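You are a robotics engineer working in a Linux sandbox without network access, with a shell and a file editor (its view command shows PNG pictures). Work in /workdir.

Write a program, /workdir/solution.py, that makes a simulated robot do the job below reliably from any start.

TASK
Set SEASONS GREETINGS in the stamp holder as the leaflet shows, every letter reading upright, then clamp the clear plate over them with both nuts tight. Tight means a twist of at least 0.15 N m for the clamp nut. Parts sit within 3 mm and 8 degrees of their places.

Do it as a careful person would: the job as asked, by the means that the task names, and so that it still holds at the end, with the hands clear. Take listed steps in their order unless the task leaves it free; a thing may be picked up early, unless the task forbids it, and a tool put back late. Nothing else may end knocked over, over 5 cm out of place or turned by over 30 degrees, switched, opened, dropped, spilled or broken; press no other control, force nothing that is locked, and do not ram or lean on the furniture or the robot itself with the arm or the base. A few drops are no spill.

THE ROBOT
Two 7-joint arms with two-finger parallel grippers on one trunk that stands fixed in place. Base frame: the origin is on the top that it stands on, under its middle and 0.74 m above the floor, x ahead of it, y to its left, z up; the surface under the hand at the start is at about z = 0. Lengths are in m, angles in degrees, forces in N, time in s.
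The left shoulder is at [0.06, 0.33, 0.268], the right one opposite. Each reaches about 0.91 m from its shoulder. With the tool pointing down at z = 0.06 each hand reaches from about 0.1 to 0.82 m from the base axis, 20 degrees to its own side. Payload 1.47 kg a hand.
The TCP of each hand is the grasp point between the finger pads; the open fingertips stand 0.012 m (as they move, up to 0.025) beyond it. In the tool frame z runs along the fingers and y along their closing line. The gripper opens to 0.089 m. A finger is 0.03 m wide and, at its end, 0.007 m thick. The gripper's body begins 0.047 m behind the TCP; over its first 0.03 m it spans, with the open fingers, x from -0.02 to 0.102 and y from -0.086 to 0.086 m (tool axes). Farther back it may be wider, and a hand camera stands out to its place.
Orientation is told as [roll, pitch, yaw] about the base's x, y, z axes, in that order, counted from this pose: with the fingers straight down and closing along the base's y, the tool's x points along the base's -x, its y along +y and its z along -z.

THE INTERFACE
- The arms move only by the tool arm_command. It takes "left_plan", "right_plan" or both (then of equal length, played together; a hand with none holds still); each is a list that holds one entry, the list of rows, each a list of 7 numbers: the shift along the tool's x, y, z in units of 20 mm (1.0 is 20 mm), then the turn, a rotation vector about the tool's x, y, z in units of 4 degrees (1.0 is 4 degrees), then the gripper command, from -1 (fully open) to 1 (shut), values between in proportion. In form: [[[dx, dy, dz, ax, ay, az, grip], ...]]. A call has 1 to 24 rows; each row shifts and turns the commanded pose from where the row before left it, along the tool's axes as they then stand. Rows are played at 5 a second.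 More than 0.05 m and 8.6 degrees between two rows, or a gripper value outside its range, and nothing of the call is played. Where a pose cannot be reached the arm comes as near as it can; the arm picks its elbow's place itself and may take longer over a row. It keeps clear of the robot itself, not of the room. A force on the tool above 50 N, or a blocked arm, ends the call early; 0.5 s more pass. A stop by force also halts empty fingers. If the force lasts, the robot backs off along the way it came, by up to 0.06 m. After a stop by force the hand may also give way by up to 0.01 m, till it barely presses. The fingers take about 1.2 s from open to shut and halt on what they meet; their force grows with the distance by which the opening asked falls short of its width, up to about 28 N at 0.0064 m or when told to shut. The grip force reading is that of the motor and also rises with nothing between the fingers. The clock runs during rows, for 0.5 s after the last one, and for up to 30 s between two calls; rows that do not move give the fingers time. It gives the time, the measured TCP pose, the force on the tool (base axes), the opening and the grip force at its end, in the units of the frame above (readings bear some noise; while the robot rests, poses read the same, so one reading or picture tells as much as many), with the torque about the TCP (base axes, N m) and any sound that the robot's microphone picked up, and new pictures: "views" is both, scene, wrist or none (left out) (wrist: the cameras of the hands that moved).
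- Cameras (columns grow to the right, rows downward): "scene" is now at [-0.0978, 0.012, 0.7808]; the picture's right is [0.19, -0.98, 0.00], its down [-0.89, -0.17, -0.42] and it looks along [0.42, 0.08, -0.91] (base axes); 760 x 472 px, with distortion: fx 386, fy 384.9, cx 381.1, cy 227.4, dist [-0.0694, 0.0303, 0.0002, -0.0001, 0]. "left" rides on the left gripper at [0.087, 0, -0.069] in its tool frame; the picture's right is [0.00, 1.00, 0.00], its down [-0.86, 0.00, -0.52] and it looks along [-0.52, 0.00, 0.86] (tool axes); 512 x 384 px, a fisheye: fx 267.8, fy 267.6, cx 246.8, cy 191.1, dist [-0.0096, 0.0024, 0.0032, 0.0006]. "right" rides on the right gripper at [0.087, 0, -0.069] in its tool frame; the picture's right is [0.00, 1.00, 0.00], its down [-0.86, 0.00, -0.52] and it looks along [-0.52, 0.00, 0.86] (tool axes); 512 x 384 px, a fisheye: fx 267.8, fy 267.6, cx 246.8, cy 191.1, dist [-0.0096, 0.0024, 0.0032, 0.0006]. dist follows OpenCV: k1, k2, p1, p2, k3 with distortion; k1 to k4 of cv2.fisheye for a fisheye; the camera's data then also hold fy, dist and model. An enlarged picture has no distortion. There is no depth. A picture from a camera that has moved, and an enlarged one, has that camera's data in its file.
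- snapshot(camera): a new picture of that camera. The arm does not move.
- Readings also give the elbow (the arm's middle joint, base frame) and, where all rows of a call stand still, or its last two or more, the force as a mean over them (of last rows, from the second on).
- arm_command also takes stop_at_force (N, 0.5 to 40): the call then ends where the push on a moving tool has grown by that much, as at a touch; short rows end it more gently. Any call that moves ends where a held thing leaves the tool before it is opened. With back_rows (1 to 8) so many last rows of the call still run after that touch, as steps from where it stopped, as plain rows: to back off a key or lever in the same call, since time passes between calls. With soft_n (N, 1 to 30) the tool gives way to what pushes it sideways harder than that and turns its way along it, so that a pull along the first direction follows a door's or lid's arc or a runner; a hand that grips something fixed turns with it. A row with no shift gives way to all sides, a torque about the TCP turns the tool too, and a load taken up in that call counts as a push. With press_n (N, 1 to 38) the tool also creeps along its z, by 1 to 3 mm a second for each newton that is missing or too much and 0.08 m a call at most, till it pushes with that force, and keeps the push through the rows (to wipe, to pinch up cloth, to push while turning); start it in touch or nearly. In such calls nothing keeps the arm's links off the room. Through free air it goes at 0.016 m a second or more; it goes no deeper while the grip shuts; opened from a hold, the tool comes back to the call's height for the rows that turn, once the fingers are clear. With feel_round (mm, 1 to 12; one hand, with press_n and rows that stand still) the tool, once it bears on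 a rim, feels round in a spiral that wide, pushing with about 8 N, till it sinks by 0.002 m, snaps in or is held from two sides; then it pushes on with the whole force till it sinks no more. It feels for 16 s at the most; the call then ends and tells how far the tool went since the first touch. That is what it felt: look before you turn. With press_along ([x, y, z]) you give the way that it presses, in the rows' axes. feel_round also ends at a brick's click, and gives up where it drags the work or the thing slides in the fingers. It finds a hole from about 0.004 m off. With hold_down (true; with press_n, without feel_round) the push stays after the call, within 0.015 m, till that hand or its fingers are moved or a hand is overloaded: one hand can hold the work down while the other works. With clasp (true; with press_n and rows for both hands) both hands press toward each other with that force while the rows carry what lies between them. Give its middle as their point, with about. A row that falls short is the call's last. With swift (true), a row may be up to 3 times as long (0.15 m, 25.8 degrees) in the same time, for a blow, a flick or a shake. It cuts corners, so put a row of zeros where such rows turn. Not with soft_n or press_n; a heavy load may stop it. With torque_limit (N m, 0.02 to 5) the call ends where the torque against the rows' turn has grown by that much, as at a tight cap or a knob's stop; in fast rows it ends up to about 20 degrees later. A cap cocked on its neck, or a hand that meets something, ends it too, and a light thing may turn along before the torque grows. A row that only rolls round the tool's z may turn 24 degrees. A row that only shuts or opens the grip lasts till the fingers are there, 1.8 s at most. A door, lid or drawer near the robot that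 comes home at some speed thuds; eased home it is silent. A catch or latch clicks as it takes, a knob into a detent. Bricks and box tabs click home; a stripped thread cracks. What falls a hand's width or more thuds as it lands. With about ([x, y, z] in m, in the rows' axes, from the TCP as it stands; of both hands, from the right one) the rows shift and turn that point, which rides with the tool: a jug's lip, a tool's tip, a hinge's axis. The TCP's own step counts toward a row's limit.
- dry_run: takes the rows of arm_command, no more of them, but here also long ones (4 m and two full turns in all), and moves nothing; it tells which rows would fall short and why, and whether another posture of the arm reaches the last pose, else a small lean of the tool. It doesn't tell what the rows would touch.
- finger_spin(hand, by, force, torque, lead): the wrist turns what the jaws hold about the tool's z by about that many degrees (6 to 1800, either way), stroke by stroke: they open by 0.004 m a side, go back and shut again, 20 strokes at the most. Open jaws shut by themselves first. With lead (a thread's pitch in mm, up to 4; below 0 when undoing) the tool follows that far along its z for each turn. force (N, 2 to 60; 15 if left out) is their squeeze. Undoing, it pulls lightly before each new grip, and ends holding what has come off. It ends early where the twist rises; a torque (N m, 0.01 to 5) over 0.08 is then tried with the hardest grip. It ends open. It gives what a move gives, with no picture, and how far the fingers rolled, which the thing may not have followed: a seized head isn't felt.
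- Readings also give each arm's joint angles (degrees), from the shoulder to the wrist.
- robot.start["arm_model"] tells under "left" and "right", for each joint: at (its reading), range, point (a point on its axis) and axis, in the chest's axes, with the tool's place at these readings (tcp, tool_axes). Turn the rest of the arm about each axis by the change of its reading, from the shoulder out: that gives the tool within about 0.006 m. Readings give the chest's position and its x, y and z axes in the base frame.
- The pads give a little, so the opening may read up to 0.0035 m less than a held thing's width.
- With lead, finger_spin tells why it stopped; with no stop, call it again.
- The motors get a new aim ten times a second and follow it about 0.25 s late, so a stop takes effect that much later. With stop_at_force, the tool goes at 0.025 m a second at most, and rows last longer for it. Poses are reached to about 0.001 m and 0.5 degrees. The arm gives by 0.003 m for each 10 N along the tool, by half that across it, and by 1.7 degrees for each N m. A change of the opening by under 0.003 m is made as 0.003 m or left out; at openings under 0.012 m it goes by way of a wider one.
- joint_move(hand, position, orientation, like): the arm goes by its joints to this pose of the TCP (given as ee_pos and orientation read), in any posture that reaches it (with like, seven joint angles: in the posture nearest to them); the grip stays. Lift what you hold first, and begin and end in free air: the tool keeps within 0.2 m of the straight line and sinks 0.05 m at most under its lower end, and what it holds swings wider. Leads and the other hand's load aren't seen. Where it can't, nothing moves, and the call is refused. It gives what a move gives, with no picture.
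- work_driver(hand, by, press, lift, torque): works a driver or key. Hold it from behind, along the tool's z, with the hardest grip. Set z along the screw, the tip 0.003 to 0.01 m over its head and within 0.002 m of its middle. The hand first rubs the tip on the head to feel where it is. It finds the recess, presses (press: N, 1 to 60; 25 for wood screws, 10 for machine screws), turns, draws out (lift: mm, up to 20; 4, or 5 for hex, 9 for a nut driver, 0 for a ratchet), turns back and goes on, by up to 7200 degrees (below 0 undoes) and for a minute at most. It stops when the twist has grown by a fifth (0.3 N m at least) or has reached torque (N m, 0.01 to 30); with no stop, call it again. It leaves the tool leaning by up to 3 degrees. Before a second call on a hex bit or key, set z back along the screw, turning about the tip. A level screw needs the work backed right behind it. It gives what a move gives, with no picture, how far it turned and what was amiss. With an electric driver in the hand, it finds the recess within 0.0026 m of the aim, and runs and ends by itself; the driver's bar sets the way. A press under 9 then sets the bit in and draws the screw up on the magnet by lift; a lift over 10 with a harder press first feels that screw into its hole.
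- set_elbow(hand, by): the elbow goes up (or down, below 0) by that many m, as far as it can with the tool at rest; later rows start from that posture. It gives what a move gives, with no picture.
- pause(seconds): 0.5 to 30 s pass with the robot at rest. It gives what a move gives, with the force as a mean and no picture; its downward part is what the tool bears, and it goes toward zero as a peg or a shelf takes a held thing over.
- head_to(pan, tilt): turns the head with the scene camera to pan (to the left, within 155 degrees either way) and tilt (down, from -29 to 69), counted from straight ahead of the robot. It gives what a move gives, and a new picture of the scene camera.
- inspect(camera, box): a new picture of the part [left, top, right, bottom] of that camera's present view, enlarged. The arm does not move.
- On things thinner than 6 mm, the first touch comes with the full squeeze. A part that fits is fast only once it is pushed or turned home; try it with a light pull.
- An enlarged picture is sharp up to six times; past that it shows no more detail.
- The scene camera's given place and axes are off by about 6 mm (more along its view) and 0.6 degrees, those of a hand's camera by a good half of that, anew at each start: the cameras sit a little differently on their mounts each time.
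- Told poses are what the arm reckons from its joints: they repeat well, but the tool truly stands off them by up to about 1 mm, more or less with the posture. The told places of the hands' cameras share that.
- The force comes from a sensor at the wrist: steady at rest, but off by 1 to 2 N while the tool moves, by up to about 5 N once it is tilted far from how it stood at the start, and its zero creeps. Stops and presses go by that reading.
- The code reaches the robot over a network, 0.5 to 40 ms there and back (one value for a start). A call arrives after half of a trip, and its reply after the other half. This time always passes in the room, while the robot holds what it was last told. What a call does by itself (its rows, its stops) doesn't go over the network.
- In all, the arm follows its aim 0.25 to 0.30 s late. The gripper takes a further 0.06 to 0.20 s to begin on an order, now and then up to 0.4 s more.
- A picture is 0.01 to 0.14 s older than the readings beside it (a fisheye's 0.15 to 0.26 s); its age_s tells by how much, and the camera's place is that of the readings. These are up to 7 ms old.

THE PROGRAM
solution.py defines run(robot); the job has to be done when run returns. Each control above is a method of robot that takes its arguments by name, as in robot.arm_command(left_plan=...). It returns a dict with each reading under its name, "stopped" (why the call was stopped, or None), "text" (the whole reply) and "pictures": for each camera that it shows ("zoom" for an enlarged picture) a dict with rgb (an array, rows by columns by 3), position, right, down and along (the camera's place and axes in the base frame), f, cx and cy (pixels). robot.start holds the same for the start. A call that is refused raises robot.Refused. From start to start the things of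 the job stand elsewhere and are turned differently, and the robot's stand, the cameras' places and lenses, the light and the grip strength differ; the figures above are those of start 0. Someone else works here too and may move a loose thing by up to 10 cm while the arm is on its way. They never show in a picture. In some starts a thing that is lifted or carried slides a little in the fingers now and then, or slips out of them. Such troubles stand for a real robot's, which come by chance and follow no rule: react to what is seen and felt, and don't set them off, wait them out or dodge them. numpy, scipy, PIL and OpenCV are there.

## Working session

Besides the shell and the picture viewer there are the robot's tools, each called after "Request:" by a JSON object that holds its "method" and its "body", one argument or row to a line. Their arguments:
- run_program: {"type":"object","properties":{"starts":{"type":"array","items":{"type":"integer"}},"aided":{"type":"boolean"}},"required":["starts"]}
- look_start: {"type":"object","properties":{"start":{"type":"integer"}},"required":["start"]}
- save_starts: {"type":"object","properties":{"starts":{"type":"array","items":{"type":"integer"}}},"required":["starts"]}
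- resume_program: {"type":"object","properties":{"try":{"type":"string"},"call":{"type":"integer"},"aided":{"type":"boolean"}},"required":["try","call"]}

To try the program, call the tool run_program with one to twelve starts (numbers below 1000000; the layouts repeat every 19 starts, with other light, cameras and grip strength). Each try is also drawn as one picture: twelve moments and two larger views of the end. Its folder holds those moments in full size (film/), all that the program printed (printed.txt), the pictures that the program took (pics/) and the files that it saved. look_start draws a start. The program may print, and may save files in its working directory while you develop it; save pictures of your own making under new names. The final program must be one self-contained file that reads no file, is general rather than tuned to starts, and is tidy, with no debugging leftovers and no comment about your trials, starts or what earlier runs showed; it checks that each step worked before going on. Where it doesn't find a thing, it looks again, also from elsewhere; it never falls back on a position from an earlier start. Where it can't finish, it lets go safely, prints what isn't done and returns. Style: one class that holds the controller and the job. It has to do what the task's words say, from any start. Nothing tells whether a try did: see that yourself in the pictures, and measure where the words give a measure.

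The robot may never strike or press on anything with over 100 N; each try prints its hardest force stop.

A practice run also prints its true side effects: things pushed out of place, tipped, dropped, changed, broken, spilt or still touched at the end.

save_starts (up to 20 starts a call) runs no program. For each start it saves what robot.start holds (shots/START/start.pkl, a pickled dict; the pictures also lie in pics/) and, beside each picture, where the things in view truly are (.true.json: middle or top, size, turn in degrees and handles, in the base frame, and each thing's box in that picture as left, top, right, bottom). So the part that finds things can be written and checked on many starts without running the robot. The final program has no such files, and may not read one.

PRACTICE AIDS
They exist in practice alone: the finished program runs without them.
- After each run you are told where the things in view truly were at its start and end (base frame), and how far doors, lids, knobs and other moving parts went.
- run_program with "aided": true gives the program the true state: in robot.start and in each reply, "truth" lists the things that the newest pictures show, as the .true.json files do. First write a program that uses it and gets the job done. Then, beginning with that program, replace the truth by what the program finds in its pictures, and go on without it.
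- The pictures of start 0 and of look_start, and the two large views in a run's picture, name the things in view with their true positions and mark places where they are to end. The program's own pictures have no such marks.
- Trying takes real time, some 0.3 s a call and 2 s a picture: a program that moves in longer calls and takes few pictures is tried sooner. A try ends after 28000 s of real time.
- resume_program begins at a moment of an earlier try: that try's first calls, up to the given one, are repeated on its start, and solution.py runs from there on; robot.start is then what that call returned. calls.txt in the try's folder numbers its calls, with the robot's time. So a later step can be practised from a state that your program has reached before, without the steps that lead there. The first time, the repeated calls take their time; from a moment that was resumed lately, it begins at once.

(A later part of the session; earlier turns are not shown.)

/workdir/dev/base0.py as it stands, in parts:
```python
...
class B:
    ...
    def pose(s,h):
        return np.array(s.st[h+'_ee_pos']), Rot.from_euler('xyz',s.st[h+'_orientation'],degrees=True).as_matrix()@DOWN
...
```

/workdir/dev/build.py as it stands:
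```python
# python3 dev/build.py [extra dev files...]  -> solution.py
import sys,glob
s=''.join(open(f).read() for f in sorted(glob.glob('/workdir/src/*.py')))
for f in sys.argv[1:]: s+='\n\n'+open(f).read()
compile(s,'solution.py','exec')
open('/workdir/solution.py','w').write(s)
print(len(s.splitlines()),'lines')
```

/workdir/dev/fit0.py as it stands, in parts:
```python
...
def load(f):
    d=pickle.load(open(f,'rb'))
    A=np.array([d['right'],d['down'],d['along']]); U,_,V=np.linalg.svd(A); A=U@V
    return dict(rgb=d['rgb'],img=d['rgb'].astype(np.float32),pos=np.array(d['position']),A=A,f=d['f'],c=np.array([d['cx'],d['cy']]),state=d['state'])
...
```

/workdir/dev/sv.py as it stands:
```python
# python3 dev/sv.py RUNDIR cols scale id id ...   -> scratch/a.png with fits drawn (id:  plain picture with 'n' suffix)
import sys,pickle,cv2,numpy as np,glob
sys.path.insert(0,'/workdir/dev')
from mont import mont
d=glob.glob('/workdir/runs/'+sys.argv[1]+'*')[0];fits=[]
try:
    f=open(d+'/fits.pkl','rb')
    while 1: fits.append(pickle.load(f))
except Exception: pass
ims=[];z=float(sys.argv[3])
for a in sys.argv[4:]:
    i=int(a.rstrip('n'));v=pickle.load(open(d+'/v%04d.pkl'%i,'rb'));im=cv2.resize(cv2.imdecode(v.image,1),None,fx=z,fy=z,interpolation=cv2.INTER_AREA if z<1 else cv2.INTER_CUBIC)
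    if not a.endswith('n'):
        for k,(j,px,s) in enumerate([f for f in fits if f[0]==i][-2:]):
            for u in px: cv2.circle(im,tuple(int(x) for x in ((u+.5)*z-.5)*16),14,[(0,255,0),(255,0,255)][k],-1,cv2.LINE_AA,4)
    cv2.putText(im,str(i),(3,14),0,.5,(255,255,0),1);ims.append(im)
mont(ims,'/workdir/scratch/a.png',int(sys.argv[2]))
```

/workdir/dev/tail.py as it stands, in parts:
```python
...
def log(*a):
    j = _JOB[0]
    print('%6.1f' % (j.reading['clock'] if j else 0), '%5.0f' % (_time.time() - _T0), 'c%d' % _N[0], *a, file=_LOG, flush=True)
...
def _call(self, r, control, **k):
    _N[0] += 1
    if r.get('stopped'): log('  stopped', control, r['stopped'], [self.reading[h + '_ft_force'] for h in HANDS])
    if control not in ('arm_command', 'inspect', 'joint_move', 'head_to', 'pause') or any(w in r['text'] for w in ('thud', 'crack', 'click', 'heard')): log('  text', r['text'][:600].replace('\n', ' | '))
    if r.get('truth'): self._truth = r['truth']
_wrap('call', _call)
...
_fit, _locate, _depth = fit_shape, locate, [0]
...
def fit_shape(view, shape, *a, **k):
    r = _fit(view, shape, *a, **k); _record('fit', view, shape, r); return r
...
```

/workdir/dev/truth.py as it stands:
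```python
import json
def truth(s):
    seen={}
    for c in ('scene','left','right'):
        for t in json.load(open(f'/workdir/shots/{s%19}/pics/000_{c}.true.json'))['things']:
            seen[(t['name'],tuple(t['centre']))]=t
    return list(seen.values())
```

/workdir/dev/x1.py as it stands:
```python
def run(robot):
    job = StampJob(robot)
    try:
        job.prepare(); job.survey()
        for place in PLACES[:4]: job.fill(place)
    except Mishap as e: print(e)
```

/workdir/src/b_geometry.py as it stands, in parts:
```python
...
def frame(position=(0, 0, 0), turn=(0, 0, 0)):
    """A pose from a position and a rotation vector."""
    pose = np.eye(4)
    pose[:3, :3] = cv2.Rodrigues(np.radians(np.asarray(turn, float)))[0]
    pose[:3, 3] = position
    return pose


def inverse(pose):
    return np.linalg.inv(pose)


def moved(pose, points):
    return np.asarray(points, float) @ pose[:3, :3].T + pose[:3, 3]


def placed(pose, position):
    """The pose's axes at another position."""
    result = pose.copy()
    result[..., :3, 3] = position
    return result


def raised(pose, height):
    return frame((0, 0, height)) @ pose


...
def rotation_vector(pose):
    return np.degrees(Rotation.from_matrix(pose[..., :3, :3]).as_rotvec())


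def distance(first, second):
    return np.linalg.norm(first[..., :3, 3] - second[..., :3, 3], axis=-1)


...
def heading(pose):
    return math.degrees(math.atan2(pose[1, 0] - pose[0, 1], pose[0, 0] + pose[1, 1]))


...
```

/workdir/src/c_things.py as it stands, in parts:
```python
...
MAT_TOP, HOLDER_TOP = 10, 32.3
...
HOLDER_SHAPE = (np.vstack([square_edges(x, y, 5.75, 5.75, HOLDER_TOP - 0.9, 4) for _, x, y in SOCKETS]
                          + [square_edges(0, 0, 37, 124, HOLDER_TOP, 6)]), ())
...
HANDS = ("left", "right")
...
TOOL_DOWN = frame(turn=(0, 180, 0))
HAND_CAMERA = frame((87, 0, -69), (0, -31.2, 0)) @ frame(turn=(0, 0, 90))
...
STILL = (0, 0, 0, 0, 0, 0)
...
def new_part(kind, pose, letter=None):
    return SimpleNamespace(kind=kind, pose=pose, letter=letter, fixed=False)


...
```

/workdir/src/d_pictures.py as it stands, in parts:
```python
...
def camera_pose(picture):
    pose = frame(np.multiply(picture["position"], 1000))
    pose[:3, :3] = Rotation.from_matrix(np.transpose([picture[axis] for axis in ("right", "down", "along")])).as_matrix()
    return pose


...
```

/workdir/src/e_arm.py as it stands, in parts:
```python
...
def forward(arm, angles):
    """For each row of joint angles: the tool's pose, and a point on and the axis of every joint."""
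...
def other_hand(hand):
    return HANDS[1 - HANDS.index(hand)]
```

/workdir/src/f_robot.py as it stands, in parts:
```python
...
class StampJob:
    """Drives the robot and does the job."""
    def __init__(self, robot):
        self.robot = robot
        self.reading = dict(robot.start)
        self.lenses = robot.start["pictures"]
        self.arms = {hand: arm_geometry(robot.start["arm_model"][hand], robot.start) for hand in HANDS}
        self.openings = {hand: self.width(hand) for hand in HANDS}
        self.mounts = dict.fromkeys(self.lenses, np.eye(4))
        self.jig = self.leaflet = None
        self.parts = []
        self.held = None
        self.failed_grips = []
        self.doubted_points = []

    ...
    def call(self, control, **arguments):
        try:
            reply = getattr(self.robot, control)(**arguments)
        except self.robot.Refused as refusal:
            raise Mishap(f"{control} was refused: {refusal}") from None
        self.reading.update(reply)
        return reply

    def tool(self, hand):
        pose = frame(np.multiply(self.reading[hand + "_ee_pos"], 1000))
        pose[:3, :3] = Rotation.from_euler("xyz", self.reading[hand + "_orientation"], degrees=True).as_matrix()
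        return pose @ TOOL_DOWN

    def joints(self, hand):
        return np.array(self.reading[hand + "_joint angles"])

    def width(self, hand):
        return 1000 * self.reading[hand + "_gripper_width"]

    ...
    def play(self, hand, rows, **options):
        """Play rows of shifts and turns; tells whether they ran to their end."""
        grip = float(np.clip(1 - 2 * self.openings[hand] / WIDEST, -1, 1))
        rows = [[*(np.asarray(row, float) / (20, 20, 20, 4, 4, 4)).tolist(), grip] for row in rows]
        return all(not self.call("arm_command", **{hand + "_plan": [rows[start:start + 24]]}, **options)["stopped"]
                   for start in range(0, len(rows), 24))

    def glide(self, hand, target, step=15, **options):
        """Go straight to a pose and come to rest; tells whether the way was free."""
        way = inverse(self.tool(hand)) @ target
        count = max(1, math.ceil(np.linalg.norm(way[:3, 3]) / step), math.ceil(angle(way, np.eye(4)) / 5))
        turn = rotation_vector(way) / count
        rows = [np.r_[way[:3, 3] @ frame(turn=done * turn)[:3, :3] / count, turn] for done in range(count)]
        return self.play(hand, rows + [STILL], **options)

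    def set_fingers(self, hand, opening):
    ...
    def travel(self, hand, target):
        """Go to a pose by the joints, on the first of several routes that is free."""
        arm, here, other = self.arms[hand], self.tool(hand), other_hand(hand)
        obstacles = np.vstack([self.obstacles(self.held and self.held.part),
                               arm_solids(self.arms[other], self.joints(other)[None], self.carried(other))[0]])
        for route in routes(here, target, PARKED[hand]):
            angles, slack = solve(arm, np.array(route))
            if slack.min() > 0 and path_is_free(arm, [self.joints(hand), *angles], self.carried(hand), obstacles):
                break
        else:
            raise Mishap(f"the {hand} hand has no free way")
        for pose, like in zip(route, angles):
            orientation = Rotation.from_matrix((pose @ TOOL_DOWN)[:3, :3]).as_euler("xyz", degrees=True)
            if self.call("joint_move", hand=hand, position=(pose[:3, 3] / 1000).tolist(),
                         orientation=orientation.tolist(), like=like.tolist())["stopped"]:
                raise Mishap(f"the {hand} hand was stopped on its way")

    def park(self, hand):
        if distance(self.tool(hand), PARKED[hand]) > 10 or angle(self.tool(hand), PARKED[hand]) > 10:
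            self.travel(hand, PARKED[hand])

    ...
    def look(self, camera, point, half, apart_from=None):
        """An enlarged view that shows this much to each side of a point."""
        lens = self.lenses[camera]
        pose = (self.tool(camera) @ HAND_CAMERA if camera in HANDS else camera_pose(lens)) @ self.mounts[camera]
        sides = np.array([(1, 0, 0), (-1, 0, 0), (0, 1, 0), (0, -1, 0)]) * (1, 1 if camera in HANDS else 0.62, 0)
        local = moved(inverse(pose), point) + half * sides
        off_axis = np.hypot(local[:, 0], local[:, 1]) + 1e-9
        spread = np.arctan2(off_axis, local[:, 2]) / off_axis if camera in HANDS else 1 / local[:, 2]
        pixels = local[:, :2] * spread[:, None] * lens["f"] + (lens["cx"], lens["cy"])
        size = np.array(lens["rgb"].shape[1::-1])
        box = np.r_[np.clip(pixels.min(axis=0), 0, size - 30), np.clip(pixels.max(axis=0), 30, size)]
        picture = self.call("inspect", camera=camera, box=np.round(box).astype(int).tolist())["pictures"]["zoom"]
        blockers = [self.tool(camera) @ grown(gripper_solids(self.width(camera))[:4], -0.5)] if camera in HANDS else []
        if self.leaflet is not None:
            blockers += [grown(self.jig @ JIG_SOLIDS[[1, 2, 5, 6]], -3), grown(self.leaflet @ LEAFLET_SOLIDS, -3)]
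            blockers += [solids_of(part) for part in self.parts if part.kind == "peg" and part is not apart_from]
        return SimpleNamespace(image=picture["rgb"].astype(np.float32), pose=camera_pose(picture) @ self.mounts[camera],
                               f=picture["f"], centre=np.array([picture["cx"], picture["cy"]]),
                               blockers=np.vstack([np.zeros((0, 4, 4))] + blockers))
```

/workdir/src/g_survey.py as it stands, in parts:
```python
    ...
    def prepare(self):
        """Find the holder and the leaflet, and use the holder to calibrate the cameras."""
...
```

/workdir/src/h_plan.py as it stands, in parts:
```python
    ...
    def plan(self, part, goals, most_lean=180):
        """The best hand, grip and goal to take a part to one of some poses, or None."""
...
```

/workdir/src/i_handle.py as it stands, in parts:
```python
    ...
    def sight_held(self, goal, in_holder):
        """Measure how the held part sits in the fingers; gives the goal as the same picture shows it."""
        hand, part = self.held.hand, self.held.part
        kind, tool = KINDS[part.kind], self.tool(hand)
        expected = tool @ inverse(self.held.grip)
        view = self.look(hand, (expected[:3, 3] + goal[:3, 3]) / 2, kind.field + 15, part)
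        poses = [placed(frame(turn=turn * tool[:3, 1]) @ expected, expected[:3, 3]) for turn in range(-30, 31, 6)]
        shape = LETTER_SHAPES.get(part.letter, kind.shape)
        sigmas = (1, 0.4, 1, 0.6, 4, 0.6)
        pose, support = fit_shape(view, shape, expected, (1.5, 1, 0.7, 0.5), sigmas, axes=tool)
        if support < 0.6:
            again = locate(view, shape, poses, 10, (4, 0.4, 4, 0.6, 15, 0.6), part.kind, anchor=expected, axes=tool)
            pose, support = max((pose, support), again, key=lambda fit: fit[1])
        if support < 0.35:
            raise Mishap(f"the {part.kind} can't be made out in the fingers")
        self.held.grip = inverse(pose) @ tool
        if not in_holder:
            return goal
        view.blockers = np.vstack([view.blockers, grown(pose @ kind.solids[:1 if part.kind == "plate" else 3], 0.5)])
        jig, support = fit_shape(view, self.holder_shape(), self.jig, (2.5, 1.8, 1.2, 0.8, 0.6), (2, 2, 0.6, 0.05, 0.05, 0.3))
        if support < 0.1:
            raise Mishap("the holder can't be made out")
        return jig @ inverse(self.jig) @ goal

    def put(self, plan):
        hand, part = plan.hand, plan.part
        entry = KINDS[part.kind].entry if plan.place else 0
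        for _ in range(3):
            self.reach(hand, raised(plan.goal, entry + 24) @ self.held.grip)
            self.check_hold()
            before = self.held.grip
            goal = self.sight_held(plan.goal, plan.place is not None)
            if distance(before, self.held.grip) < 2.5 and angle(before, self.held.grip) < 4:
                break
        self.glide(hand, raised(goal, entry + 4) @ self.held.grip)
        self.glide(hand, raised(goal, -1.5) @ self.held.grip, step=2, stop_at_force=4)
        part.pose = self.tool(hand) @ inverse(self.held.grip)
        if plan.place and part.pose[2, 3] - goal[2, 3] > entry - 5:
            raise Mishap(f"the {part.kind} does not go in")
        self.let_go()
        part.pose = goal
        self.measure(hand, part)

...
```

```bash
cd /workdir; cat runs/008_start0/printed.txt; cut -c1-190 runs/008_start0/log.txt | sed -n 1,95p
```

```text
   3.6     3 c1   travel left [330. 390. 340.] [-12. -40.  -1. 132.  -0.  87. -12.]
   7.0     6 c2   travel right [ 330. -340.  340.] [ -2. -41.  -0. 133.  -0.  87.  -2.]
  12.7    14 c6   travel left [339.  80. 170.] [ 40. -14.   1. 142.   1.  52. -48.]
  13.6    15 c7   glide left err [-1.   0.1 -0.2] [-0.1 -0.4 -0.2] z 169.8 F [-0.2, 0.3, 0.3] w 25.7 
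  13.6    17 c8     locate v8 sup 0.73 [340.62   8.24   0.23] [-0.2 -0.   0.2]
  15.5    18 c9   travel left [340. -10. 170.] [ 44.  -2.   7. 129.   0.  52. -39.]
  17.3    19 c10   glide left err [ 0.1 -0.2  0.5] [-0.1  0.3 -0.3] z 170.5 F [0.0, 0.3, 0.1] w 25.7 
  17.3    20 c11     locate v11 sup 0.84 [340.34   8.68  -0.42] [-0.  -0.3  0.3]
  21.8    23 c12   travel left [340. -60. 170.] [ 46.   6.   8. 120.  -1.  54. 145.]
  22.7    24 c13   glide left err [0.5 0.3 0.1] [-0.1  0.1  0.1] z 170.1 F [-0.1, 0.2, 0.1] w 25.7 
  22.7    25 c14     locate v14 sup 0.91 [339.4   11.14   0.3 ] [0.3 0.  0.2]
  24.7    27 c15   travel left [340.  30. 170.] [ 42.  -7.   5. 135.   1.  52. 137.]
  26.5    28 c16   glide left err [ 0.6 -0.1  0. ] [-0.1  0.1  0.1] z 170.0 F [0.0, 0.1, 0.1] w 25.7 
  26.5    29 c17     locate v17 sup 0.93 [339.65  10.88   0.25] [0.2 0.2 0.2]
  26.5    29 c17 calib left [-0.14  0.23  0.66] [-0.2  0.1  0.3] jig [340.     9.65   0.  ] [ 0. -0.  0.]
  32.2    33 c19   travel left [330. 390. 340.] [-12. -40.  -0. 133.   0.  87. -13.]
  35.8    35 c20   travel right [339.  80. 170.] [ 56.   9.  -0. 116.  -0.  55. 146.]
  36.8    36 c21   glide right err [ 0.5 -0.8  0.3] [-0.   0.3  0.2] z 170.3 F [0.1, 0.3, 0.3] w 25.9 
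  36.8    37 c22     locate v22 sup 0.80 [341.19   6.31   3.37] [-0.3 -0.1  0. ]
  37.9    38 c23   travel right [340. -10. 170.] [ 52.  -4.  -3. 132.  -0.  52. 139.]
  38.9    39 c24   glide right err [-1.3  0.6  0.7] [-0.1 -0.3 -0. ] z 170.7 F [0.4, 0.0, 0.1] w 25.9 
  38.9    40 c25     locate v25 sup 0.93 [342.11   6.89   3.16] [-0.2 -0.3  0.1]
  43.4    46 c26   travel right [340. -60. 170.] [ 47. -11.  -3. 139.  -0.  52. -46.]
  44.3    47 c27   glide right err [ 0.  -0.2 -0.3] [-0.2 -0.  -0.3] z 169.7 F [-0.2, 0.3, 0.1] w 25.9 
  44.3    48 c28     locate v28 sup 0.73 [338.43  12.91   2.3 ] [-0.3  0.   0. ]
  45.5    49 c29   travel right [340.  30. 170.] [ 50.   2.   2. 125.  -0.  54. -38.]
  46.5    49 c30   glide right err [-0.1 -0.6 -0.1] [0.3 0.  0.1] z 169.9 F [0.4, -0.1, 0.2] w 25.9 
  46.5    50 c31     locate v31 sup 0.93 [338.24  13.51   3.85] [-0.   0.2  0.1]
  46.5    51 c31 calib right [0.48 1.29 4.49] [ 0.   0.3 -0.1] jig [339.95   9.94   0.  ] [-0.  -0.   0.3]
  48.6    53 c32   travel right [ 330. -340.  340.] [ -2. -41.  -0. 133.  -0.  88.  -2.]
  48.6    56 c34 prepared [-1.79  1.81  4.14] [0.2 0.1 0. ] leaflet [147.83  -9.57   0.98] [-0.   0.8 -1.1]
  48.6    64 c43 survey R(423,-43,37) E(370,329,37) N(440,272,37) S(405,187,41) S(399,128,37) E(375,-301,37) S(446,-210,37) N(443,-265,37) G(255,-152,37) I(259,-31,37) nut(133,-23,8 t7) O(30
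  48.6    64 c43 plan S ('right', 'S', [446.0, -210.0, 37.0], 'tilt 0/0', [6.0, -0.0, 21.0], 'FINAL')
  52.8    67 c44   travel right [ 440. -210.  103.] [ 16.  -2.   2. 142.   0.  40.  16.]
  53.8    67 c45   glide right err [ 0.  -0.5  0.3] [ 0.  -0.4 -0.1] z 103.3 F [0.3, 0.3, 0.2] w 25.9 
  53.8    69 c46     locate v46 sup 0.91 [ 445.46 -209.29   38.85] [-0.1  1.   1. ]
  53.8    69 c46     fit v46 sup 0.81 [ 444.39 -209.32   37.02] [-0.   0.   0.9]
  53.8    69 c46 measure peg S [ 444.39 -209.32   37.02] [-0.   0.   0.9] tilt 0 truth s d[-0.6  0.7 -0.5] yaw -90.0 tilt 0
  53.8    69 c46 plan S ('right', 'S', [444.0, -209.0, 37.0], 'tilt 0/0', [6.0, -0.0, 21.0], 'FINAL')
  55.2    70 c47   glide right err [ 0.4 -0.4 -0. ] [0.1 0.1 0.4] z 80.0 F [0.2, 0.2, 0.4] w 25.9 
  57.1    72 c48   glide right err [-0.5 -0.2 -0. ] [ 0.1  0.1 -0.1] z 58.0 F [0.3, 0.1, 0.4] w 25.9 
  60.1    75 c50   glide right err [ 0.   0.4 -0.1] [-0.  0.  0.] z 102.9 F [0.1, 0.0, -0.3] w 15.9 
  62.4    77 c51   travel right [354.  70. 104.] [ 52.  14.   1. 121.  -0.  45.  54.]
  64.2    79 c52   glide right err [-0.4  1.2 -0.3] [ 0.1 -0.1 -0.1] z 104.0 F [0.0, 0.0, 0.3] w 15.9 
  64.2    79 c53     fit v53 sup 0.79 [360.26  71.43  83.24] [-0.  -1.   0.2]
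  64.2    79 c53     fit v53 sup 0.61 [339.7   10.84  -0.1 ] [-0.  -0.   0.3]
  64.2    79 c53 held shift [-0.49 -0.33 -0.1 ] [-0.1  0.9 -0.1] goal [-0.49  1.12 -0.09] truth s d[-0.6  0.4 -0.3] yaw -90.0 tilt 0
  65.4    80 c54   glide right err [-0.2 -0.2  0.3] [-0.   0.1 -0. ] z 84.4 F [0.1, 0.0, -0.1] w 15.9 
  68.7    84 c55   stopped arm_command stopped in row 14 (right hand): the force on the tool changed by as much as was asked; the commanded pose now lies on the row's line, as far along as t
  68.7    84 c55   glide right err [-0.  -0.1  0.7] [-0.   0.1 -0. ] z 61.0 F [0.2, -0.1, 1.0] w 15.9 STOP
  71.7    86 c57   glide right err [0.2 0.2 0.7] [-0. -0. -0.] z 106.6 F [0.1, 0.1, 0.3] w 25.9 
  71.7    87 c58     locate v58 sup 0.92 [361.45  70.87  41.68] [-0.2  0.1  0.6]
  71.7    87 c58     fit v58 sup 0.89 [361.03  70.9   41.01] [-0.  -0.   0.3]
  71.7    87 c58 measure peg S [361.03  70.9   41.01] [-0.  -0.   0.3] tilt 0 truth s d[0.  0.9 0.5] yaw -90.0 tilt 0
  71.7    87 c58 plan E ('right', 'E', [292.0, 307.0, 37.0], 'tilt 0/0', [6.0, 0.0, 24.5], 'FINAL')
  73.6    88 c59   travel right [287. 309. 107.] [70. 50.  2. 64. -1. 67. 92.]
  74.6    89 c60   glide right err [ 0.9 -0.1  0.3] [0.  0.1 0.4] z 106.8 F [0.3, 0.2, 0.1] w 25.9 
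  74.6    90 c61     locate v61 sup 0.90 [292.41 307.71  37.48] [  -0.6    0.5 -110.7]
  74.6    90 c61     fit v61 sup 0.85 [292.19 307.8   37.  ] [  -0.     0.  -111.1]
  74.6    90 c61 measure peg E [292.19 307.8   37.  ] [  -0.     0.  -111.1] tilt 0 truth e d[-0.8  0.8 -0.5] yaw 160.0 tilt 0
  74.6    90 c61 plan E ('right', 'E', [292.0, 308.0, 37.0], 'tilt 0/0', [6.0, 0.0, 24.5], 'FINAL')
  75.9    91 c62   glide right err [-0.4  0.4  0.1] [ 0.1  0.  -0.1] z 83.6 F [0.2, 0.0, -0.1] w 25.9 
  77.9    92 c63   glide right err [ 0.6  0.1 -0.1] [ 0.1  0.  -0.1] z 61.4 F [0.2, 0.0, 0.0] w 25.9 
  80.4    96 c65   glide right err [-1.1 -0.6 -0.7] [-0.1  0.  -0. ] z 106.0 F [0.1, 0.3, 0.2] w 15.9 
  83.8   100 c66   travel right [361.  44. 108.] [ 48.  11.   3. 124.  -1.  45. -38.]
  84.7   102 c67   glide right err [-0.   0.  -0.7] [-0.  -0.1  0.2] z 107.0 F [0.2, -0.1, 0.0] w 15.9 
  84.7   103 c68     fit v68 sup 0.84 [361.02  50.1   83.1 ] [-1.4 -0.6  0.2]
  84.7   103 c68     fit v68 sup 0.63 [340.26  10.03   0.31] [-0.  -0.   0.3]
  84.7   103 c68 held shift [ 0.82 -0.08 -0.63] [-0.5 -1.4  0.2] goal [0.16 0.3  0.3 ] truth e d[ 0.1 -0.1  0.6] yaw -90.0 tilt 1
  86.0   105 c69   glide right err [-0.3  0.2  0.5] [ 0.1  0.1 -0.1] z 87.9 F [0.0, 0.3, 0.5] w 15.9 
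  89.2   110 c70   stopped arm_command stopped in row 14 (right hand): the force on the tool changed by as much as was asked; the commanded pose now lies on the row's line, as far along as t
  89.2   110 c70   glide right err [-0.3 -0.4  1.4] [0.1 0.1 0.4] z 65.0 F [0.6, 0.9, 0.6] w 15.9 STOP
  92.2   114 c72   glide right err [-0.4 -0.4  0. ] [ 0.   0.  -0.1] z 109.9 F [-0.1, 0.4, 0.1] w 25.9 
  92.2   115 c73     locate v73 sup 0.93 [360.91  50.58  41.47] [-0.8 -0.5  1.1]
  92.2   115 c73     fit v73 sup 0.89 [360.85  50.41  41.  ] [-0.  -0.   0.8]
  92.2   116 c73 measure peg E [360.85  50.41  41.  ] [-0.  -0.   0.8] tilt 0 truth e d[-0.1  0.4  0.5] yaw -89.0 tilt 0
  92.2   116 c73 plan A ('left', 'A', [234.0, -287.0, 37.0], 'tilt 0/0', [6.0, 0.0, 19.0], 'FINAL')
  94.2   118 c74   travel right [ 330. -340.  340.] [ -2. -41.  -0. 133.   0.  87.  -2.]
  99.2   123 c77   travel left [ 228. -286.  101.] [74. 40.  2. 81. -1. 59. 70.]
 100.2   123 c78   glide left err [ 0.4  0.4 -0. ] [-0.2 -0.1 -0.3] z 101.0 F [-0.3, 0.3, 0.0] w 25.7 
 100.2   124 c79     locate v79 sup 0.95 [ 233.56 -286.4    38.4 ] [ -0.    0.1 -96.2]
 100.2   124 c79     fit v79 sup 0.90 [ 232.73 -286.32   37.03] [  0.   -0.  -96.2]
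 100.2   124 c79 measure peg A [ 232.73 -286.32   37.03] [  0.   -0.  -96.2] tilt 0 truth a d[-0.3 -0.3 -0.5] yaw 174.0 tilt 0
 100.2   124 c79 plan A ('left', 'A', [233.0, -286.0, 37.0], 'tilt 0/0', [6.0, 0.0, 19.0], 'FINAL')
 101.5   125 c80   glide left err [-0.7 -0.5 -0.4] [0.2 0.4 0. ] z 77.6 F [0.0, 0.2, 0.0] w 25.7 
 103.4   127 c81   glide left err [0.2 0.2 0.1] [ 0.2 -0.1  0. ] z 56.1 F [-0.1, 0.2, 0.2] w 25.7 
 106.2   131 c83   glide left err [0.4 0.3 0.6] [-0. -0. -0.] z 101.8 F [-0.1, 0.4, 0.1] w 15.9 
 109.1   135 c85   travel left [361.  24. 102.] [ 48.   4.  -2. 136.   0.  41. 135.]
 110.0   136 c86   glide left err [ 0.1  0.8 -0.3] [ 0.4  0.  -0.2] z 102.1 F [-0.1, 0.4, 0.1] w 15.9 
 110.0   136 c87     fit v87 sup 0.73 [360.9   30.83  83.24] [-1.1 -0.1 -0. ]
 110.0   136 c87     fit v87 sup 0.59 [340.4   10.01   0.47] [-0.   0.  -0.1]
 110.0   136 c87 held shift [ 0.53 -0.14 -0.31] [-0.1 -1.5  0. ] goal [0.5  0.15 0.47] truth a d[-0.1 -0.3  0.7] yaw -90.0 tilt 0
 111.2   138 c88   glide left err [-0.4 -0.4  0.2] [-0.4 -0.   0.1] z 82.7 F [-0.4, 0.0, 0.5] w 15.9 
 114.4   141 c89   glide left err [-0.1 -0.3  0.7] [ 0.1 -0.   0. ] z 59.4 F [-0.1, 0.4, 0.7] w 15.9 
 116.9   143 c91   glide left err [-0.8  0.7 -0.6] [-0.  0. -0.] z 103.8 F [-0.3, 0.1, 0.2] w 25.9 
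```

```bash
cd /workdir; sed -i 's/PLACES\[:4\]/PLACES[:17]/' dev/x1.py; python3 dev/build.py dev/tail.py dev/x1.py; python3 - <<'E'
exec(open('/workdir/dev/ld.py').read())
M={}
for f in sorted(glob.glob('runs/008_start0/v*.pkl')):
    v=pickle.load(open(f,'rb'))
    if v.tool is not None and v.id>40:
        D=inverse(v.tool@HAND_CAMERA)@v.pose;print(v.id,v.camera,D[:3,3],rotation_vector(D),round(v.f))
E
python3 dev/sv.py 008 3 0.8 46 53 58 68 87 8
```

```text
1450 lines
46 right [0.34 1.51 4.28] [ 0.13  0.31 -0.07] 997
53 right [-0.26  1.64  3.89] [ 0.21  0.43 -0.12] 566
58 right [-0.    1.46  4.4 ] [ 0.19  0.39 -0.06] 988
61 right [0.13 1.63 4.29] [ 0.18  0.31 -0.09] 1020
68 right [0.94 1.59 4.03] [ 0.06  0.35 -0.06] 582
73 right [0.88 1.49 4.13] [ 0.05  0.45 -0.1 ] 1008
79 left [-0.06  1.03  0.63] [-0.04  0.08  0.29] 1007
87 left [-0.58  0.83  0.62] [-0.23  0.15  0.33] 577
92 left [-0.7   0.81  0.48] [-0.2   0.18  0.31] 1008
96 right [0.19 1.44 3.93] [ 0.13  0.35 -0.08] 1023
103 right [0.35 2.55 4.27] [ 0.2   0.33 -0.16] 579
108 right [0.33 2.02 4.52] [ 0.18  0.26 -0.13] 1014
```

View /workdir/scratch/a.png

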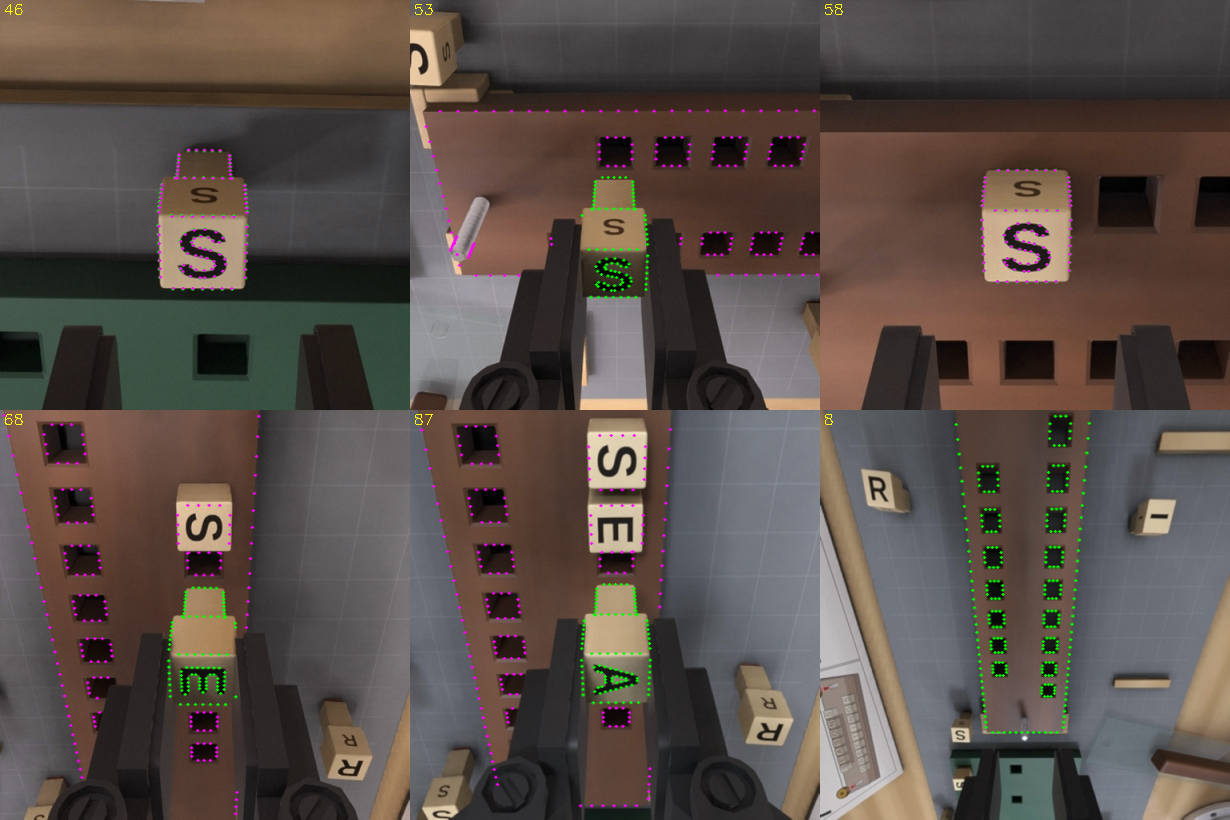

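Request:
{"method": "run_program", "body": {
  "starts": [0],
  "aided": true
}}

```text
start 0: the program ran to its end; ended at 84 s after 70 calls; force stops 0; side effects: gs e is still touched; picture: runs/009_start0/film.png
truly, at the start (base frame, m): peg letter s middle [0.399, 0.128, 0.028], turned -3.0 degrees; peg letter e middle [0.293, 0.307, 0.028], turned 160.0 degrees; peg letter a middle [0.233, -0.286, 0.028], turned 174.0 degrees; peg letter s middle [0.405, 0.187, 0.032], turned -90.0 degrees; peg letter o middle [0.306, -0.309, 0.028], turned 4.0 degrees; peg letter n middle [0.442, -0.265, 0.028], turned 29.0 degrees; peg letter s middle [0.445, -0.21, 0.028], turned -90.0 degrees; peg letter g middle [0.231, 0.303, 0.028], turned -90.0 degrees; peg letter r middle [0.423, -0.043, 0.028], turned 175.0 degrees; peg letter e middle [0.374, -0.301, 0.028], turned -45.0 degrees; peg letter e middle [0.371, 0.329, 0.028], turned -65.0 degrees; peg letter t middle [0.405, 0.235, 0.032], turned -180.0 degrees; peg letter i middle [0.259, -0.03, 0.028], turned -91.0 degrees; peg letter n middle [0.441, 0.272, 0.028], turned 37.0 degrees; peg letter g middle [0.254, -0.151, 0.028], turned -65.0 degrees; peg letter s middle [0.28, -0.101, 0.028], turned -173.0 degrees
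truly, at the end (base frame, m): peg letter s middle [0.399, 0.128, 0.028], turned -3.0 degrees; peg letter e middle [0.362, 0.051, 0.048], turned -90.0 degrees; peg letter a middle [0.233, -0.286, 0.028], turned 174.0 degrees; peg letter s middle [0.405, 0.187, 0.032], turned -90.0 degrees; peg letter o middle [0.306, -0.309, 0.028], turned 4.0 degrees; peg letter n middle [0.442, -0.265, 0.028], turned 29.0 degrees; peg letter s middle [0.362, 0.07, 0.031], turned -90.0 degrees; peg letter g middle [0.231, 0.303, 0.028], turned -90.0 degrees; peg letter r middle [0.423, -0.043, 0.028], turned 175.0 degrees; peg letter e middle [0.374, -0.301, 0.028], turned -45.0 degrees; peg letter e middle [0.371, 0.329, 0.028], turned -65.0 degrees; peg letter t middle [0.405, 0.235, 0.032], turned -180.0 degrees; peg letter i middle [0.259, -0.03, 0.028], turned -91.0 degrees; peg letter n middle [0.441, 0.272, 0.028], turned 37.0 degrees; peg letter g middle [0.254, -0.151, 0.028], turned -65.0 degrees; peg letter s middle [0.28, -0.101, 0.028], turned -173.0 degrees
the peg does not go in
```

```bash
cd /workdir; cut -c1-330 runs/009_start0/log.txt | tail -22; tail -3 runs/009_start0/calls.txt | cut -c1-400
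```

```text
  68.6    66 c58     locate v58 sup 0.92 [362.16  70.1   41.43] [-0.1  0.1 -0.4]
  68.6    66 c58     fit v58 sup 0.90 [361.91  70.1   41.01] [-0.  -0.  -0.3]
  68.6    66 c58 measure peg S [361.91  70.1   41.01] [-0.  -0.  -0.3] tilt 0 truth s d[-0.1  0.1  0.5] yaw -90.0 tilt 0
  68.6    66 c58 plan E ('right', 'E', [294.0, 308.0, 37.0], 'tilt 0/0', [9.0, 0.0, 24.5], 'FINAL')
  70.6    67 c59   travel right [285. 311. 107.] [70. 50.  0. 63. -0. 67. 91.]
  71.5    67 c60   glide right err [-0.1 -0.9 -0.6] [ 0.1 -0.   0.1] z 105.9 F [0.4, 0.0, 0.6] w 25.9 
  71.5    69 c61     locate v61 sup 0.89 [292.41 307.33  37.38] [  -0.7    0.5 -111. ]
  71.5    69 c61     fit v61 sup 0.84 [292.28 307.4   37.  ] [  -0.     0.  -111.6]
  71.5    69 c61 measure peg E [292.28 307.4   37.  ] [  -0.     0.  -111.6] tilt 0 truth e d[-0.7  0.4 -0.5] yaw 160.0 tilt 0
  71.5    69 c61 plan E ('right', 'E', [292.0, 307.0, 37.0], 'tilt 0/0', [9.0, 0.0, 24.5], 'FINAL')
  72.8    69 c62   glide right err [ 0.1 -0.  -0.1] [-0.3  0.1 -0.2] z 83.4 F [0.1, 0.1, 0.3] w 25.9 
  74.8    70 c63   glide right err [-0.   0.1 -0. ] [ 0.2  0.1 -0.2] z 61.5 F [0.5, -0.2, 0.3] w 25.9 
  77.3    73 c65   glide right err [-0.2  0.5  0.7] [ 0. -0. -0.] z 107.2 F [0.3, 0.1, 0.2] w 15.9 
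  80.7    77 c66   travel right [361.  41. 108.] [ 49.  11.   2. 124.  -1.  45. -38.]
  81.6    78 c67   glide right err [-0.4 -0.8 -0.2] [ 0.3 -0.3 -0. ] z 107.6 F [0.2, 0.1, 0.2] w 15.9 
  81.6    79 c68     fit v68 sup 0.84 [361.32  49.59  84.18] [-0.9 -0.7 -0.3]
  81.6    79 c68     fit v68 sup 0.64 [340.55  10.37   0.66] [-0.  -0.  -0.1]
  81.6    79 c68 held shift [ 0.75  0.31 -1.21] [-0.3 -1.2  0.3] goal [0.57 0.28 0.66] truth e d[0.4 0.4 0.7] yaw -90.0 tilt 1
  82.9    80 c69   glide right err [ 0.1  0.4 -0.1] [-0.   0.3  0.2] z 87.1 F [0.2, 0.1, 0.2] w 15.9 
  84.5    82 c70   stopped arm_command stopped in row 5 (right hand): the force on the tool changed by as much as was asked; the commanded pose now lies on the row's line, as far along as the tool got [[0.2, 0.4, 0.1], [0.0, 0.1, -0.1]]
  84.5    82 c70   glide right err [ 0.2  0.7 18.7] [-0.   0.3  0.2] z 82.1 F [0.0, 0.1, -0.1] w 15.9 STOP
  84.5    82 c70 MISHAP in put the peg does not go in
68 81.6 s inspect
69 82.9 s arm_command
70 84.5 s arm_command
```

```bash
cd /workdir; cat > dev/x2.py <<'E'
def run(robot):
    job = StampJob(robot)
    job.prepare()
    rng = np.random.default_rng(0)
    for hand in HANDS:
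        aim = job.jig @ frame((0, 10, 104), (0, 0, 90)) @ TOOL_DOWN
        job.park(other_hand(hand)); job.travel(hand, aim); job.play(hand, [STILL] * 3)
        base = aim.copy(); out = []
        for k in range(14):
            if k:
                new = frame(rng.uniform(-1, 1, 3) * ((1.5, 1.5, 20) if k % 2 else (1.5, 1.5, 0))) @ base
                way = (inverse(aim) @ new)[:3, 3]; aim = new
                job.play(hand, [np.r_[way / 2, 0, 0, 0]] * 2 + [STILL] * (1 if k < 8 else 5))
            v = job.look(hand, moved(job.jig, (0, 0, HOLDER_TOP)), 60); told = v.pose.copy()
            v.pose = aim @ HAND_CAMERA @ job.mounts[hand]
            p, s = _fit(v, HOLDER_SHAPE, job.jig, (3, 2, 1.2, .8, .6, .5), (3, 3, 3, .01, .01, .5))
            true = -(p - job.jig)[:3, 3]
            fk = forward(job.arms[hand], job.joints(hand)[None])[0][0]
            out.append(np.r_[true, (job.tool(hand) - aim)[:3, 3], (told - v.pose)[:3, 3], (fk - aim)[:3, 3], heading(job.jig) - heading(p), rotation_vector(job.tool(hand) @ inverse(aim)), rotation_vector(told @ inverse(v.pose))])
        out = np.array(out); log(hand, 'true | tool | cam | fk | yaw true | tool rot | cam rot\n', out - out.mean(0), '\nmean', out.mean(0), '\nstd', out.std(0))
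E
python3 dev/build.py dev/tail.py dev/x2.py
```

```text
1464 lines
```

Request:
{"method": "run_program", "body": {
  "starts": [0]
}}

```text
start 0: the program ran to its end; ended at 98 s after 93 calls; force stops 0; side effects: none; picture: runs/010_start0/film.png
truly, at the start (base frame, m): peg letter s middle [0.399, 0.128, 0.028], turned -3.0 degrees; peg letter e middle [0.293, 0.307, 0.028], turned 160.0 degrees; peg letter a middle [0.233, -0.286, 0.028], turned 174.0 degrees; peg letter s middle [0.405, 0.187, 0.032], turned -90.0 degrees; peg letter o middle [0.306, -0.309, 0.028], turned 4.0 degrees; peg letter n middle [0.442, -0.265, 0.028], turned 29.0 degrees; peg letter s middle [0.445, -0.21, 0.028], turned -90.0 degrees; peg letter g middle [0.231, 0.303, 0.028], turned -90.0 degrees; peg letter r middle [0.423, -0.043, 0.028], turned 175.0 degrees; peg letter e middle [0.374, -0.301, 0.028], turned -45.0 degrees; peg letter e middle [0.371, 0.329, 0.028], turned -65.0 degrees; peg letter t middle [0.405, 0.235, 0.032], turned -180.0 degrees; peg letter i middle [0.259, -0.03, 0.028], turned -91.0 degrees; peg letter n middle [0.441, 0.272, 0.028], turned 37.0 degrees; peg letter g middle [0.254, -0.151, 0.028], turned -65.0 degrees; peg letter s middle [0.28, -0.101, 0.028], turned -173.0 degrees
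truly, at the end (base frame, m): peg letter s middle [0.399, 0.128, 0.028], turned -3.0 degrees; peg letter e middle [0.293, 0.307, 0.028], turned 160.0 degrees; peg letter a middle [0.233, -0.286, 0.028], turned 174.0 degrees; peg letter s middle [0.405, 0.187, 0.032], turned -90.0 degrees; peg letter o middle [0.306, -0.309, 0.028], turned 4.0 degrees; peg letter n middle [0.442, -0.265, 0.028], turned 29.0 degrees; peg letter s middle [0.445, -0.21, 0.028], turned -90.0 degrees; peg letter g middle [0.231, 0.303, 0.028], turned -90.0 degrees; peg letter r middle [0.423, -0.043, 0.028], turned 175.0 degrees; peg letter e middle [0.374, -0.301, 0.028], turned -45.0 degrees; peg letter e middle [0.371, 0.329, 0.028], turned -65.0 degrees; peg letter t middle [0.405, 0.235, 0.032], turned -180.0 degrees; peg letter i middle [0.259, -0.03, 0.028], turned -91.0 degrees; peg letter n middle [0.441, 0.272, 0.028], turned 37.0 degrees; peg letter g middle [0.254, -0.151, 0.028], turned -65.0 degrees; peg letter s middle [0.28, -0.101, 0.028], turned -173.0 degrees
```

```bash
cd /workdir; grep -A16 'true |' runs/010_start0/log.txt | cut -c1-170 | awk 'NR<=17 || /mean|std/'
```

```text
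  71.4    61 c63 left true | tool | cam | fk | yaw true | tool rot | cam rot
 [[-0.18 -0.2   0.42 -0.23 -0.32  0.27 -0.16 -0.17  0.49 -0.33  0.21  0.33  0.01  0.   -0.06  0.06 -0.02 -0.   -0.  ]
 [ 0.03  0.01 -0.21  0.06  0.07 -0.27 -0.07 -0.08 -0.15  0.42  0.26 -0.22  0.02 -0.    0.04  0.06  0.03  0.02  0.  ]
 [-0.11  0.25 -0.17  0.02  0.34 -0.23 -0.11  0.19 -0.21 -0.16  0.48 -0.46 -0.01  0.   -0.06 -0.04 -0.02 -0.02  0.01]
 [ 0.34  0.12  0.26 -0.05 -0.01  0.32  0.32  0.15  0.24  0.67  0.05  0.39  0.03  0.   -0.06  0.06 -0.02 -0.01  0.  ]
 [ 0.28 -0.06 -0.07  0.37 -0.17 -0.13  0.53 -0.21  0.09 -0.17 -0.29 -0.36  0.02 -0.    0.04  0.06  0.01 -0.    0.02]
 [-0.28 -0.26  0.   -0.1  -0.12  0.18 -0.33 -0.07 -0.2  -0.43 -0.74  0.51 -0.03  0.   -0.06 -0.04 -0.03 -0.02 -0.01]
 [-0.14 -0.1   0.22  0.05 -0.21  0.37  0.01 -0.16  0.19  0.14 -0.53  0.66  0.   -0.    0.04 -0.04  0.01  0.02 -0.01]
 [ 0.05 -0.47  0.2  -0.03 -0.09  0.14 -0.06 -0.23  0.16  0.37  0.04 -0.04 -0.01 -0.    0.04  0.06  0.03  0.02 -0.01]
 [ 0.39  0.2   0.    0.4   0.06  0.07  0.67  0.12 -0.01  0.21  0.35 -0.06 -0.   -0.    0.04 -0.04  0.01 -0.    0.  ]
 [ 0.14  0.09 -0.33  0.13 -0.07 -0.42  0.19 -0.02 -0.2   0.18  0.54 -0.49 -0.01 -0.    0.04 -0.04 -0.    0.01  0.  ]
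 [-0.32  0.04  0.16 -0.37  0.12  0.07 -0.4  -0.02 -0.01 -0.11 -0.11  0.37 -0.    0.   -0.06 -0.04  0.   -0.   -0.  ]
 [-0.17  0.21 -0.18 -0.09  0.31 -0.14 -0.23  0.17 -0.21 -0.67 -0.02 -0.38 -0.01 -0.    0.04 -0.04 -0.   -0.01 -0.  ]
 [-0.08 -0.03 -0.14 -0.19  0.   -0.23 -0.23  0.06 -0.01 -0.64 -0.44 -0.35 -0.   -0.    0.04 -0.04 -0.   -0.   -0.  ]
 [ 0.06  0.2  -0.18  0.02  0.11  0.01 -0.12  0.27 -0.17  0.51  0.2   0.11 -0.   -0.    0.04 -0.04 -0.   -0.   -0.01]] 
mean [ 0.03  0.5   0.01  0.08  0.06  0.03 -0.4   0.4   0.21  0.05  0.19 -0.17  0.03  0.    0.06 -0.07 -0.1  -0.01 -0.05] 
std [0.22 0.2  0.21 0.2  0.18 0.23 0.31 0.16 0.21 0.41 0.37 0.38 0.01 0.   0.05 0.05 0.01 0.01 0.01]
mean [ 0.48 -0.25 -0.1   0.01 -0.03 -0.04  0.12  0.76  0.68  0.06  0.29 -0.16 -0.26 -0.18  0.1  -0.19 -0.27 -0.01 -0.15] 
std [0.22 0.25 0.27 0.27 0.29 0.23 0.26 0.26 0.19 0.41 0.33 0.44 0.02 0.04 0.   0.04 0.01 0.02 0.01]
```

```bash
cd /workdir; python3 - <<'E'
def sub(f,a,b):
    s=open('/workdir/'+f).read(); assert s.count(a)==1,(f,a,s.count(a)); open('/workdir/'+f,'w').write(s.replace(a,b))
open('/workdir/dev/sub.py','w').write('''def sub(f,a,b):
    s=open('/workdir/'+f).read(); assert s.count(a)==1,(f,a,s.count(a)); open('/workdir/'+f,'w').write(s.replace(a,b))
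''')
sub('src/f_robot.py','''        self.openings = {hand: self.width(hand) for hand in HANDS}
''','''        self.aims = {hand: self.tool(hand) for hand in HANDS}
        self.openings = {hand: self.width(hand) for hand in HANDS}
''')
sub('src/f_robot.py','''        way = inverse(self.tool(hand)) @ target
        count''','''        way = inverse(placed(self.tool(hand), self.aims[hand][:3, 3])) @ target
        count''')
sub('src/f_robot.py','''        return self.play(hand, rows + [STILL], **options)
''','''        free = self.play(hand, rows + [STILL], **options)
        self.aims[hand] = target if free and distance(self.tool(hand), target) < 1.5 else self.tool(hand)
        return free
''')
sub('src/f_robot.py','''            if self.call("joint_move", hand=hand, position=(pose[:3, 3] / 1000).tolist(),
                         orientation=orientation.tolist(), like=like.tolist())["stopped"]:
                raise''','''            stopped = self.call("joint_move", hand=hand, position=(pose[:3, 3] / 1000).tolist(),
                                orientation=orientation.tolist(), like=like.tolist())["stopped"]
            self.aims[hand] = self.tool(hand) if stopped else pose
            if stopped:
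                raise''')
sub('src/f_robot.py','''pose=camera_pose(picture) @ self.mounts[camera],
                               f=picture["f"], centre''','''pose=pose,
                               f=picture["f"], centre''')
sub('src/i_handle.py','''        sigmas = (1, 0.4, 1, 0.6, 4, 0.6)
        pose, support = fit_shape(view, shape, expected, (1.5, 1, 0.7, 0.5), sigmas, axes=tool)
        if support < 0.6:
''','''        pose, support = fit_shape(view, shape, expected, (1.5, 1, 0.7, 0.5), (1, 0.5, 0.1, 0.6, 2, 0.6), axes=tool)
        if support < 0.6 or distance(pose, expected) > 1.5:
''')
sub('src/i_handle.py','''        self.glide(hand, raised(goal, -1.5) @ self.held.grip, step=2, stop_at_force=4)
        part.pose = self.tool(hand) @ inverse(self.held.grip)
''','''        self.glide(hand, raised(goal, -1.5) @ self.held.grip, step=2, stop_at_force=7 if plan.place else 4)
        part.pose = self.tool(hand) @ inverse(self.held.grip)
        if plan.place and part.pose[2, 3] - goal[2, 3] > entry - 5:
            self.play(hand, [STILL] * 3, press_n=10, feel_round=3)
            self.aims[hand] = self.tool(hand)
            part.pose = self.tool(hand) @ inverse(self.held.grip)
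''')
sub('dev/tail.py','''    if control not in (''','''    if 'press_n' in k or control not in (''')
sub('dev/tail.py',"""r['text'][:600].replace('\\n', ' | ')""","""' | '.join(l for l in r['text'].split('\\n') if not l.startswith(('left_', 'right_', 'chest', 'head pan', 'clock')))[:500]""")
sub('dev/tail.py',"control, r['stopped'], [","control, r['stopped'][:60] if 'as much as was asked' in r['stopped'] else r['stopped'], [")
E
python3 dev/build.py dev/tail.py dev/x1.py
```

```text
1458 lines
```

Request:
{"method": "run_program", "body": {
  "starts": [0],
  "aided": true
}}

```text
start 0: the program ran to its end; ended at 142 s after 109 calls; force stops 0; side effects: none; picture: runs/011_start0/film.png
truly, at the start (base frame, m): peg letter s middle [0.399, 0.128, 0.028], turned -3.0 degrees; peg letter e middle [0.293, 0.307, 0.028], turned 160.0 degrees; peg letter a middle [0.233, -0.286, 0.028], turned 174.0 degrees; peg letter s middle [0.405, 0.187, 0.032], turned -90.0 degrees; peg letter o middle [0.306, -0.309, 0.028], turned 4.0 degrees; peg letter n middle [0.442, -0.265, 0.028], turned 29.0 degrees; peg letter s middle [0.445, -0.21, 0.028], turned -90.0 degrees; peg letter g middle [0.231, 0.303, 0.028], turned -90.0 degrees; peg letter r middle [0.423, -0.043, 0.028], turned 175.0 degrees; peg letter e middle [0.374, -0.301, 0.028], turned -45.0 degrees; peg letter e middle [0.371, 0.329, 0.028], turned -65.0 degrees; peg letter t middle [0.405, 0.235, 0.032], turned -180.0 degrees; peg letter i middle [0.259, -0.03, 0.028], turned -91.0 degrees; peg letter n middle [0.441, 0.272, 0.028], turned 37.0 degrees; peg letter g middle [0.254, -0.151, 0.028], turned -65.0 degrees; peg letter s middle [0.28, -0.101, 0.028], turned -173.0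 degrees
truly, at the end (base frame, m): peg letter s middle [0.362, 0.01, 0.031], turned -90.0 degrees; peg letter e middle [0.362, 0.051, 0.031], turned -90.0 degrees; peg letter a middle [0.362, 0.03, 0.031], turned -90.0 degrees; peg letter s middle [0.405, 0.187, 0.032], turned -90.0 degrees; peg letter o middle [0.306, -0.309, 0.028], turned 4.0 degrees; peg letter n middle [0.442, -0.265, 0.028], turned 29.0 degrees; peg letter s middle [0.362, 0.07, 0.031], turned -90.0 degrees; peg letter g middle [0.231, 0.303, 0.028], turned -90.0 degrees; peg letter r middle [0.423, -0.043, 0.028], turned 175.0 degrees; peg letter e middle [0.374, -0.301, 0.028], turned -45.0 degrees; peg letter e middle [0.371, 0.329, 0.028], turned -65.0 degrees; peg letter t middle [0.405, 0.235, 0.032], turned -180.0 degrees; peg letter i middle [0.259, -0.03, 0.028], turned -91.0 degrees; peg letter n middle [0.441, 0.272, 0.028], turned 37.0 degrees; peg letter g middle [0.254, -0.151, 0.028], turned -65.0 degrees; peg letter s middle [0.28, -0.101, 0.028], turned -173.0 degrees
the left hand has no free way
```

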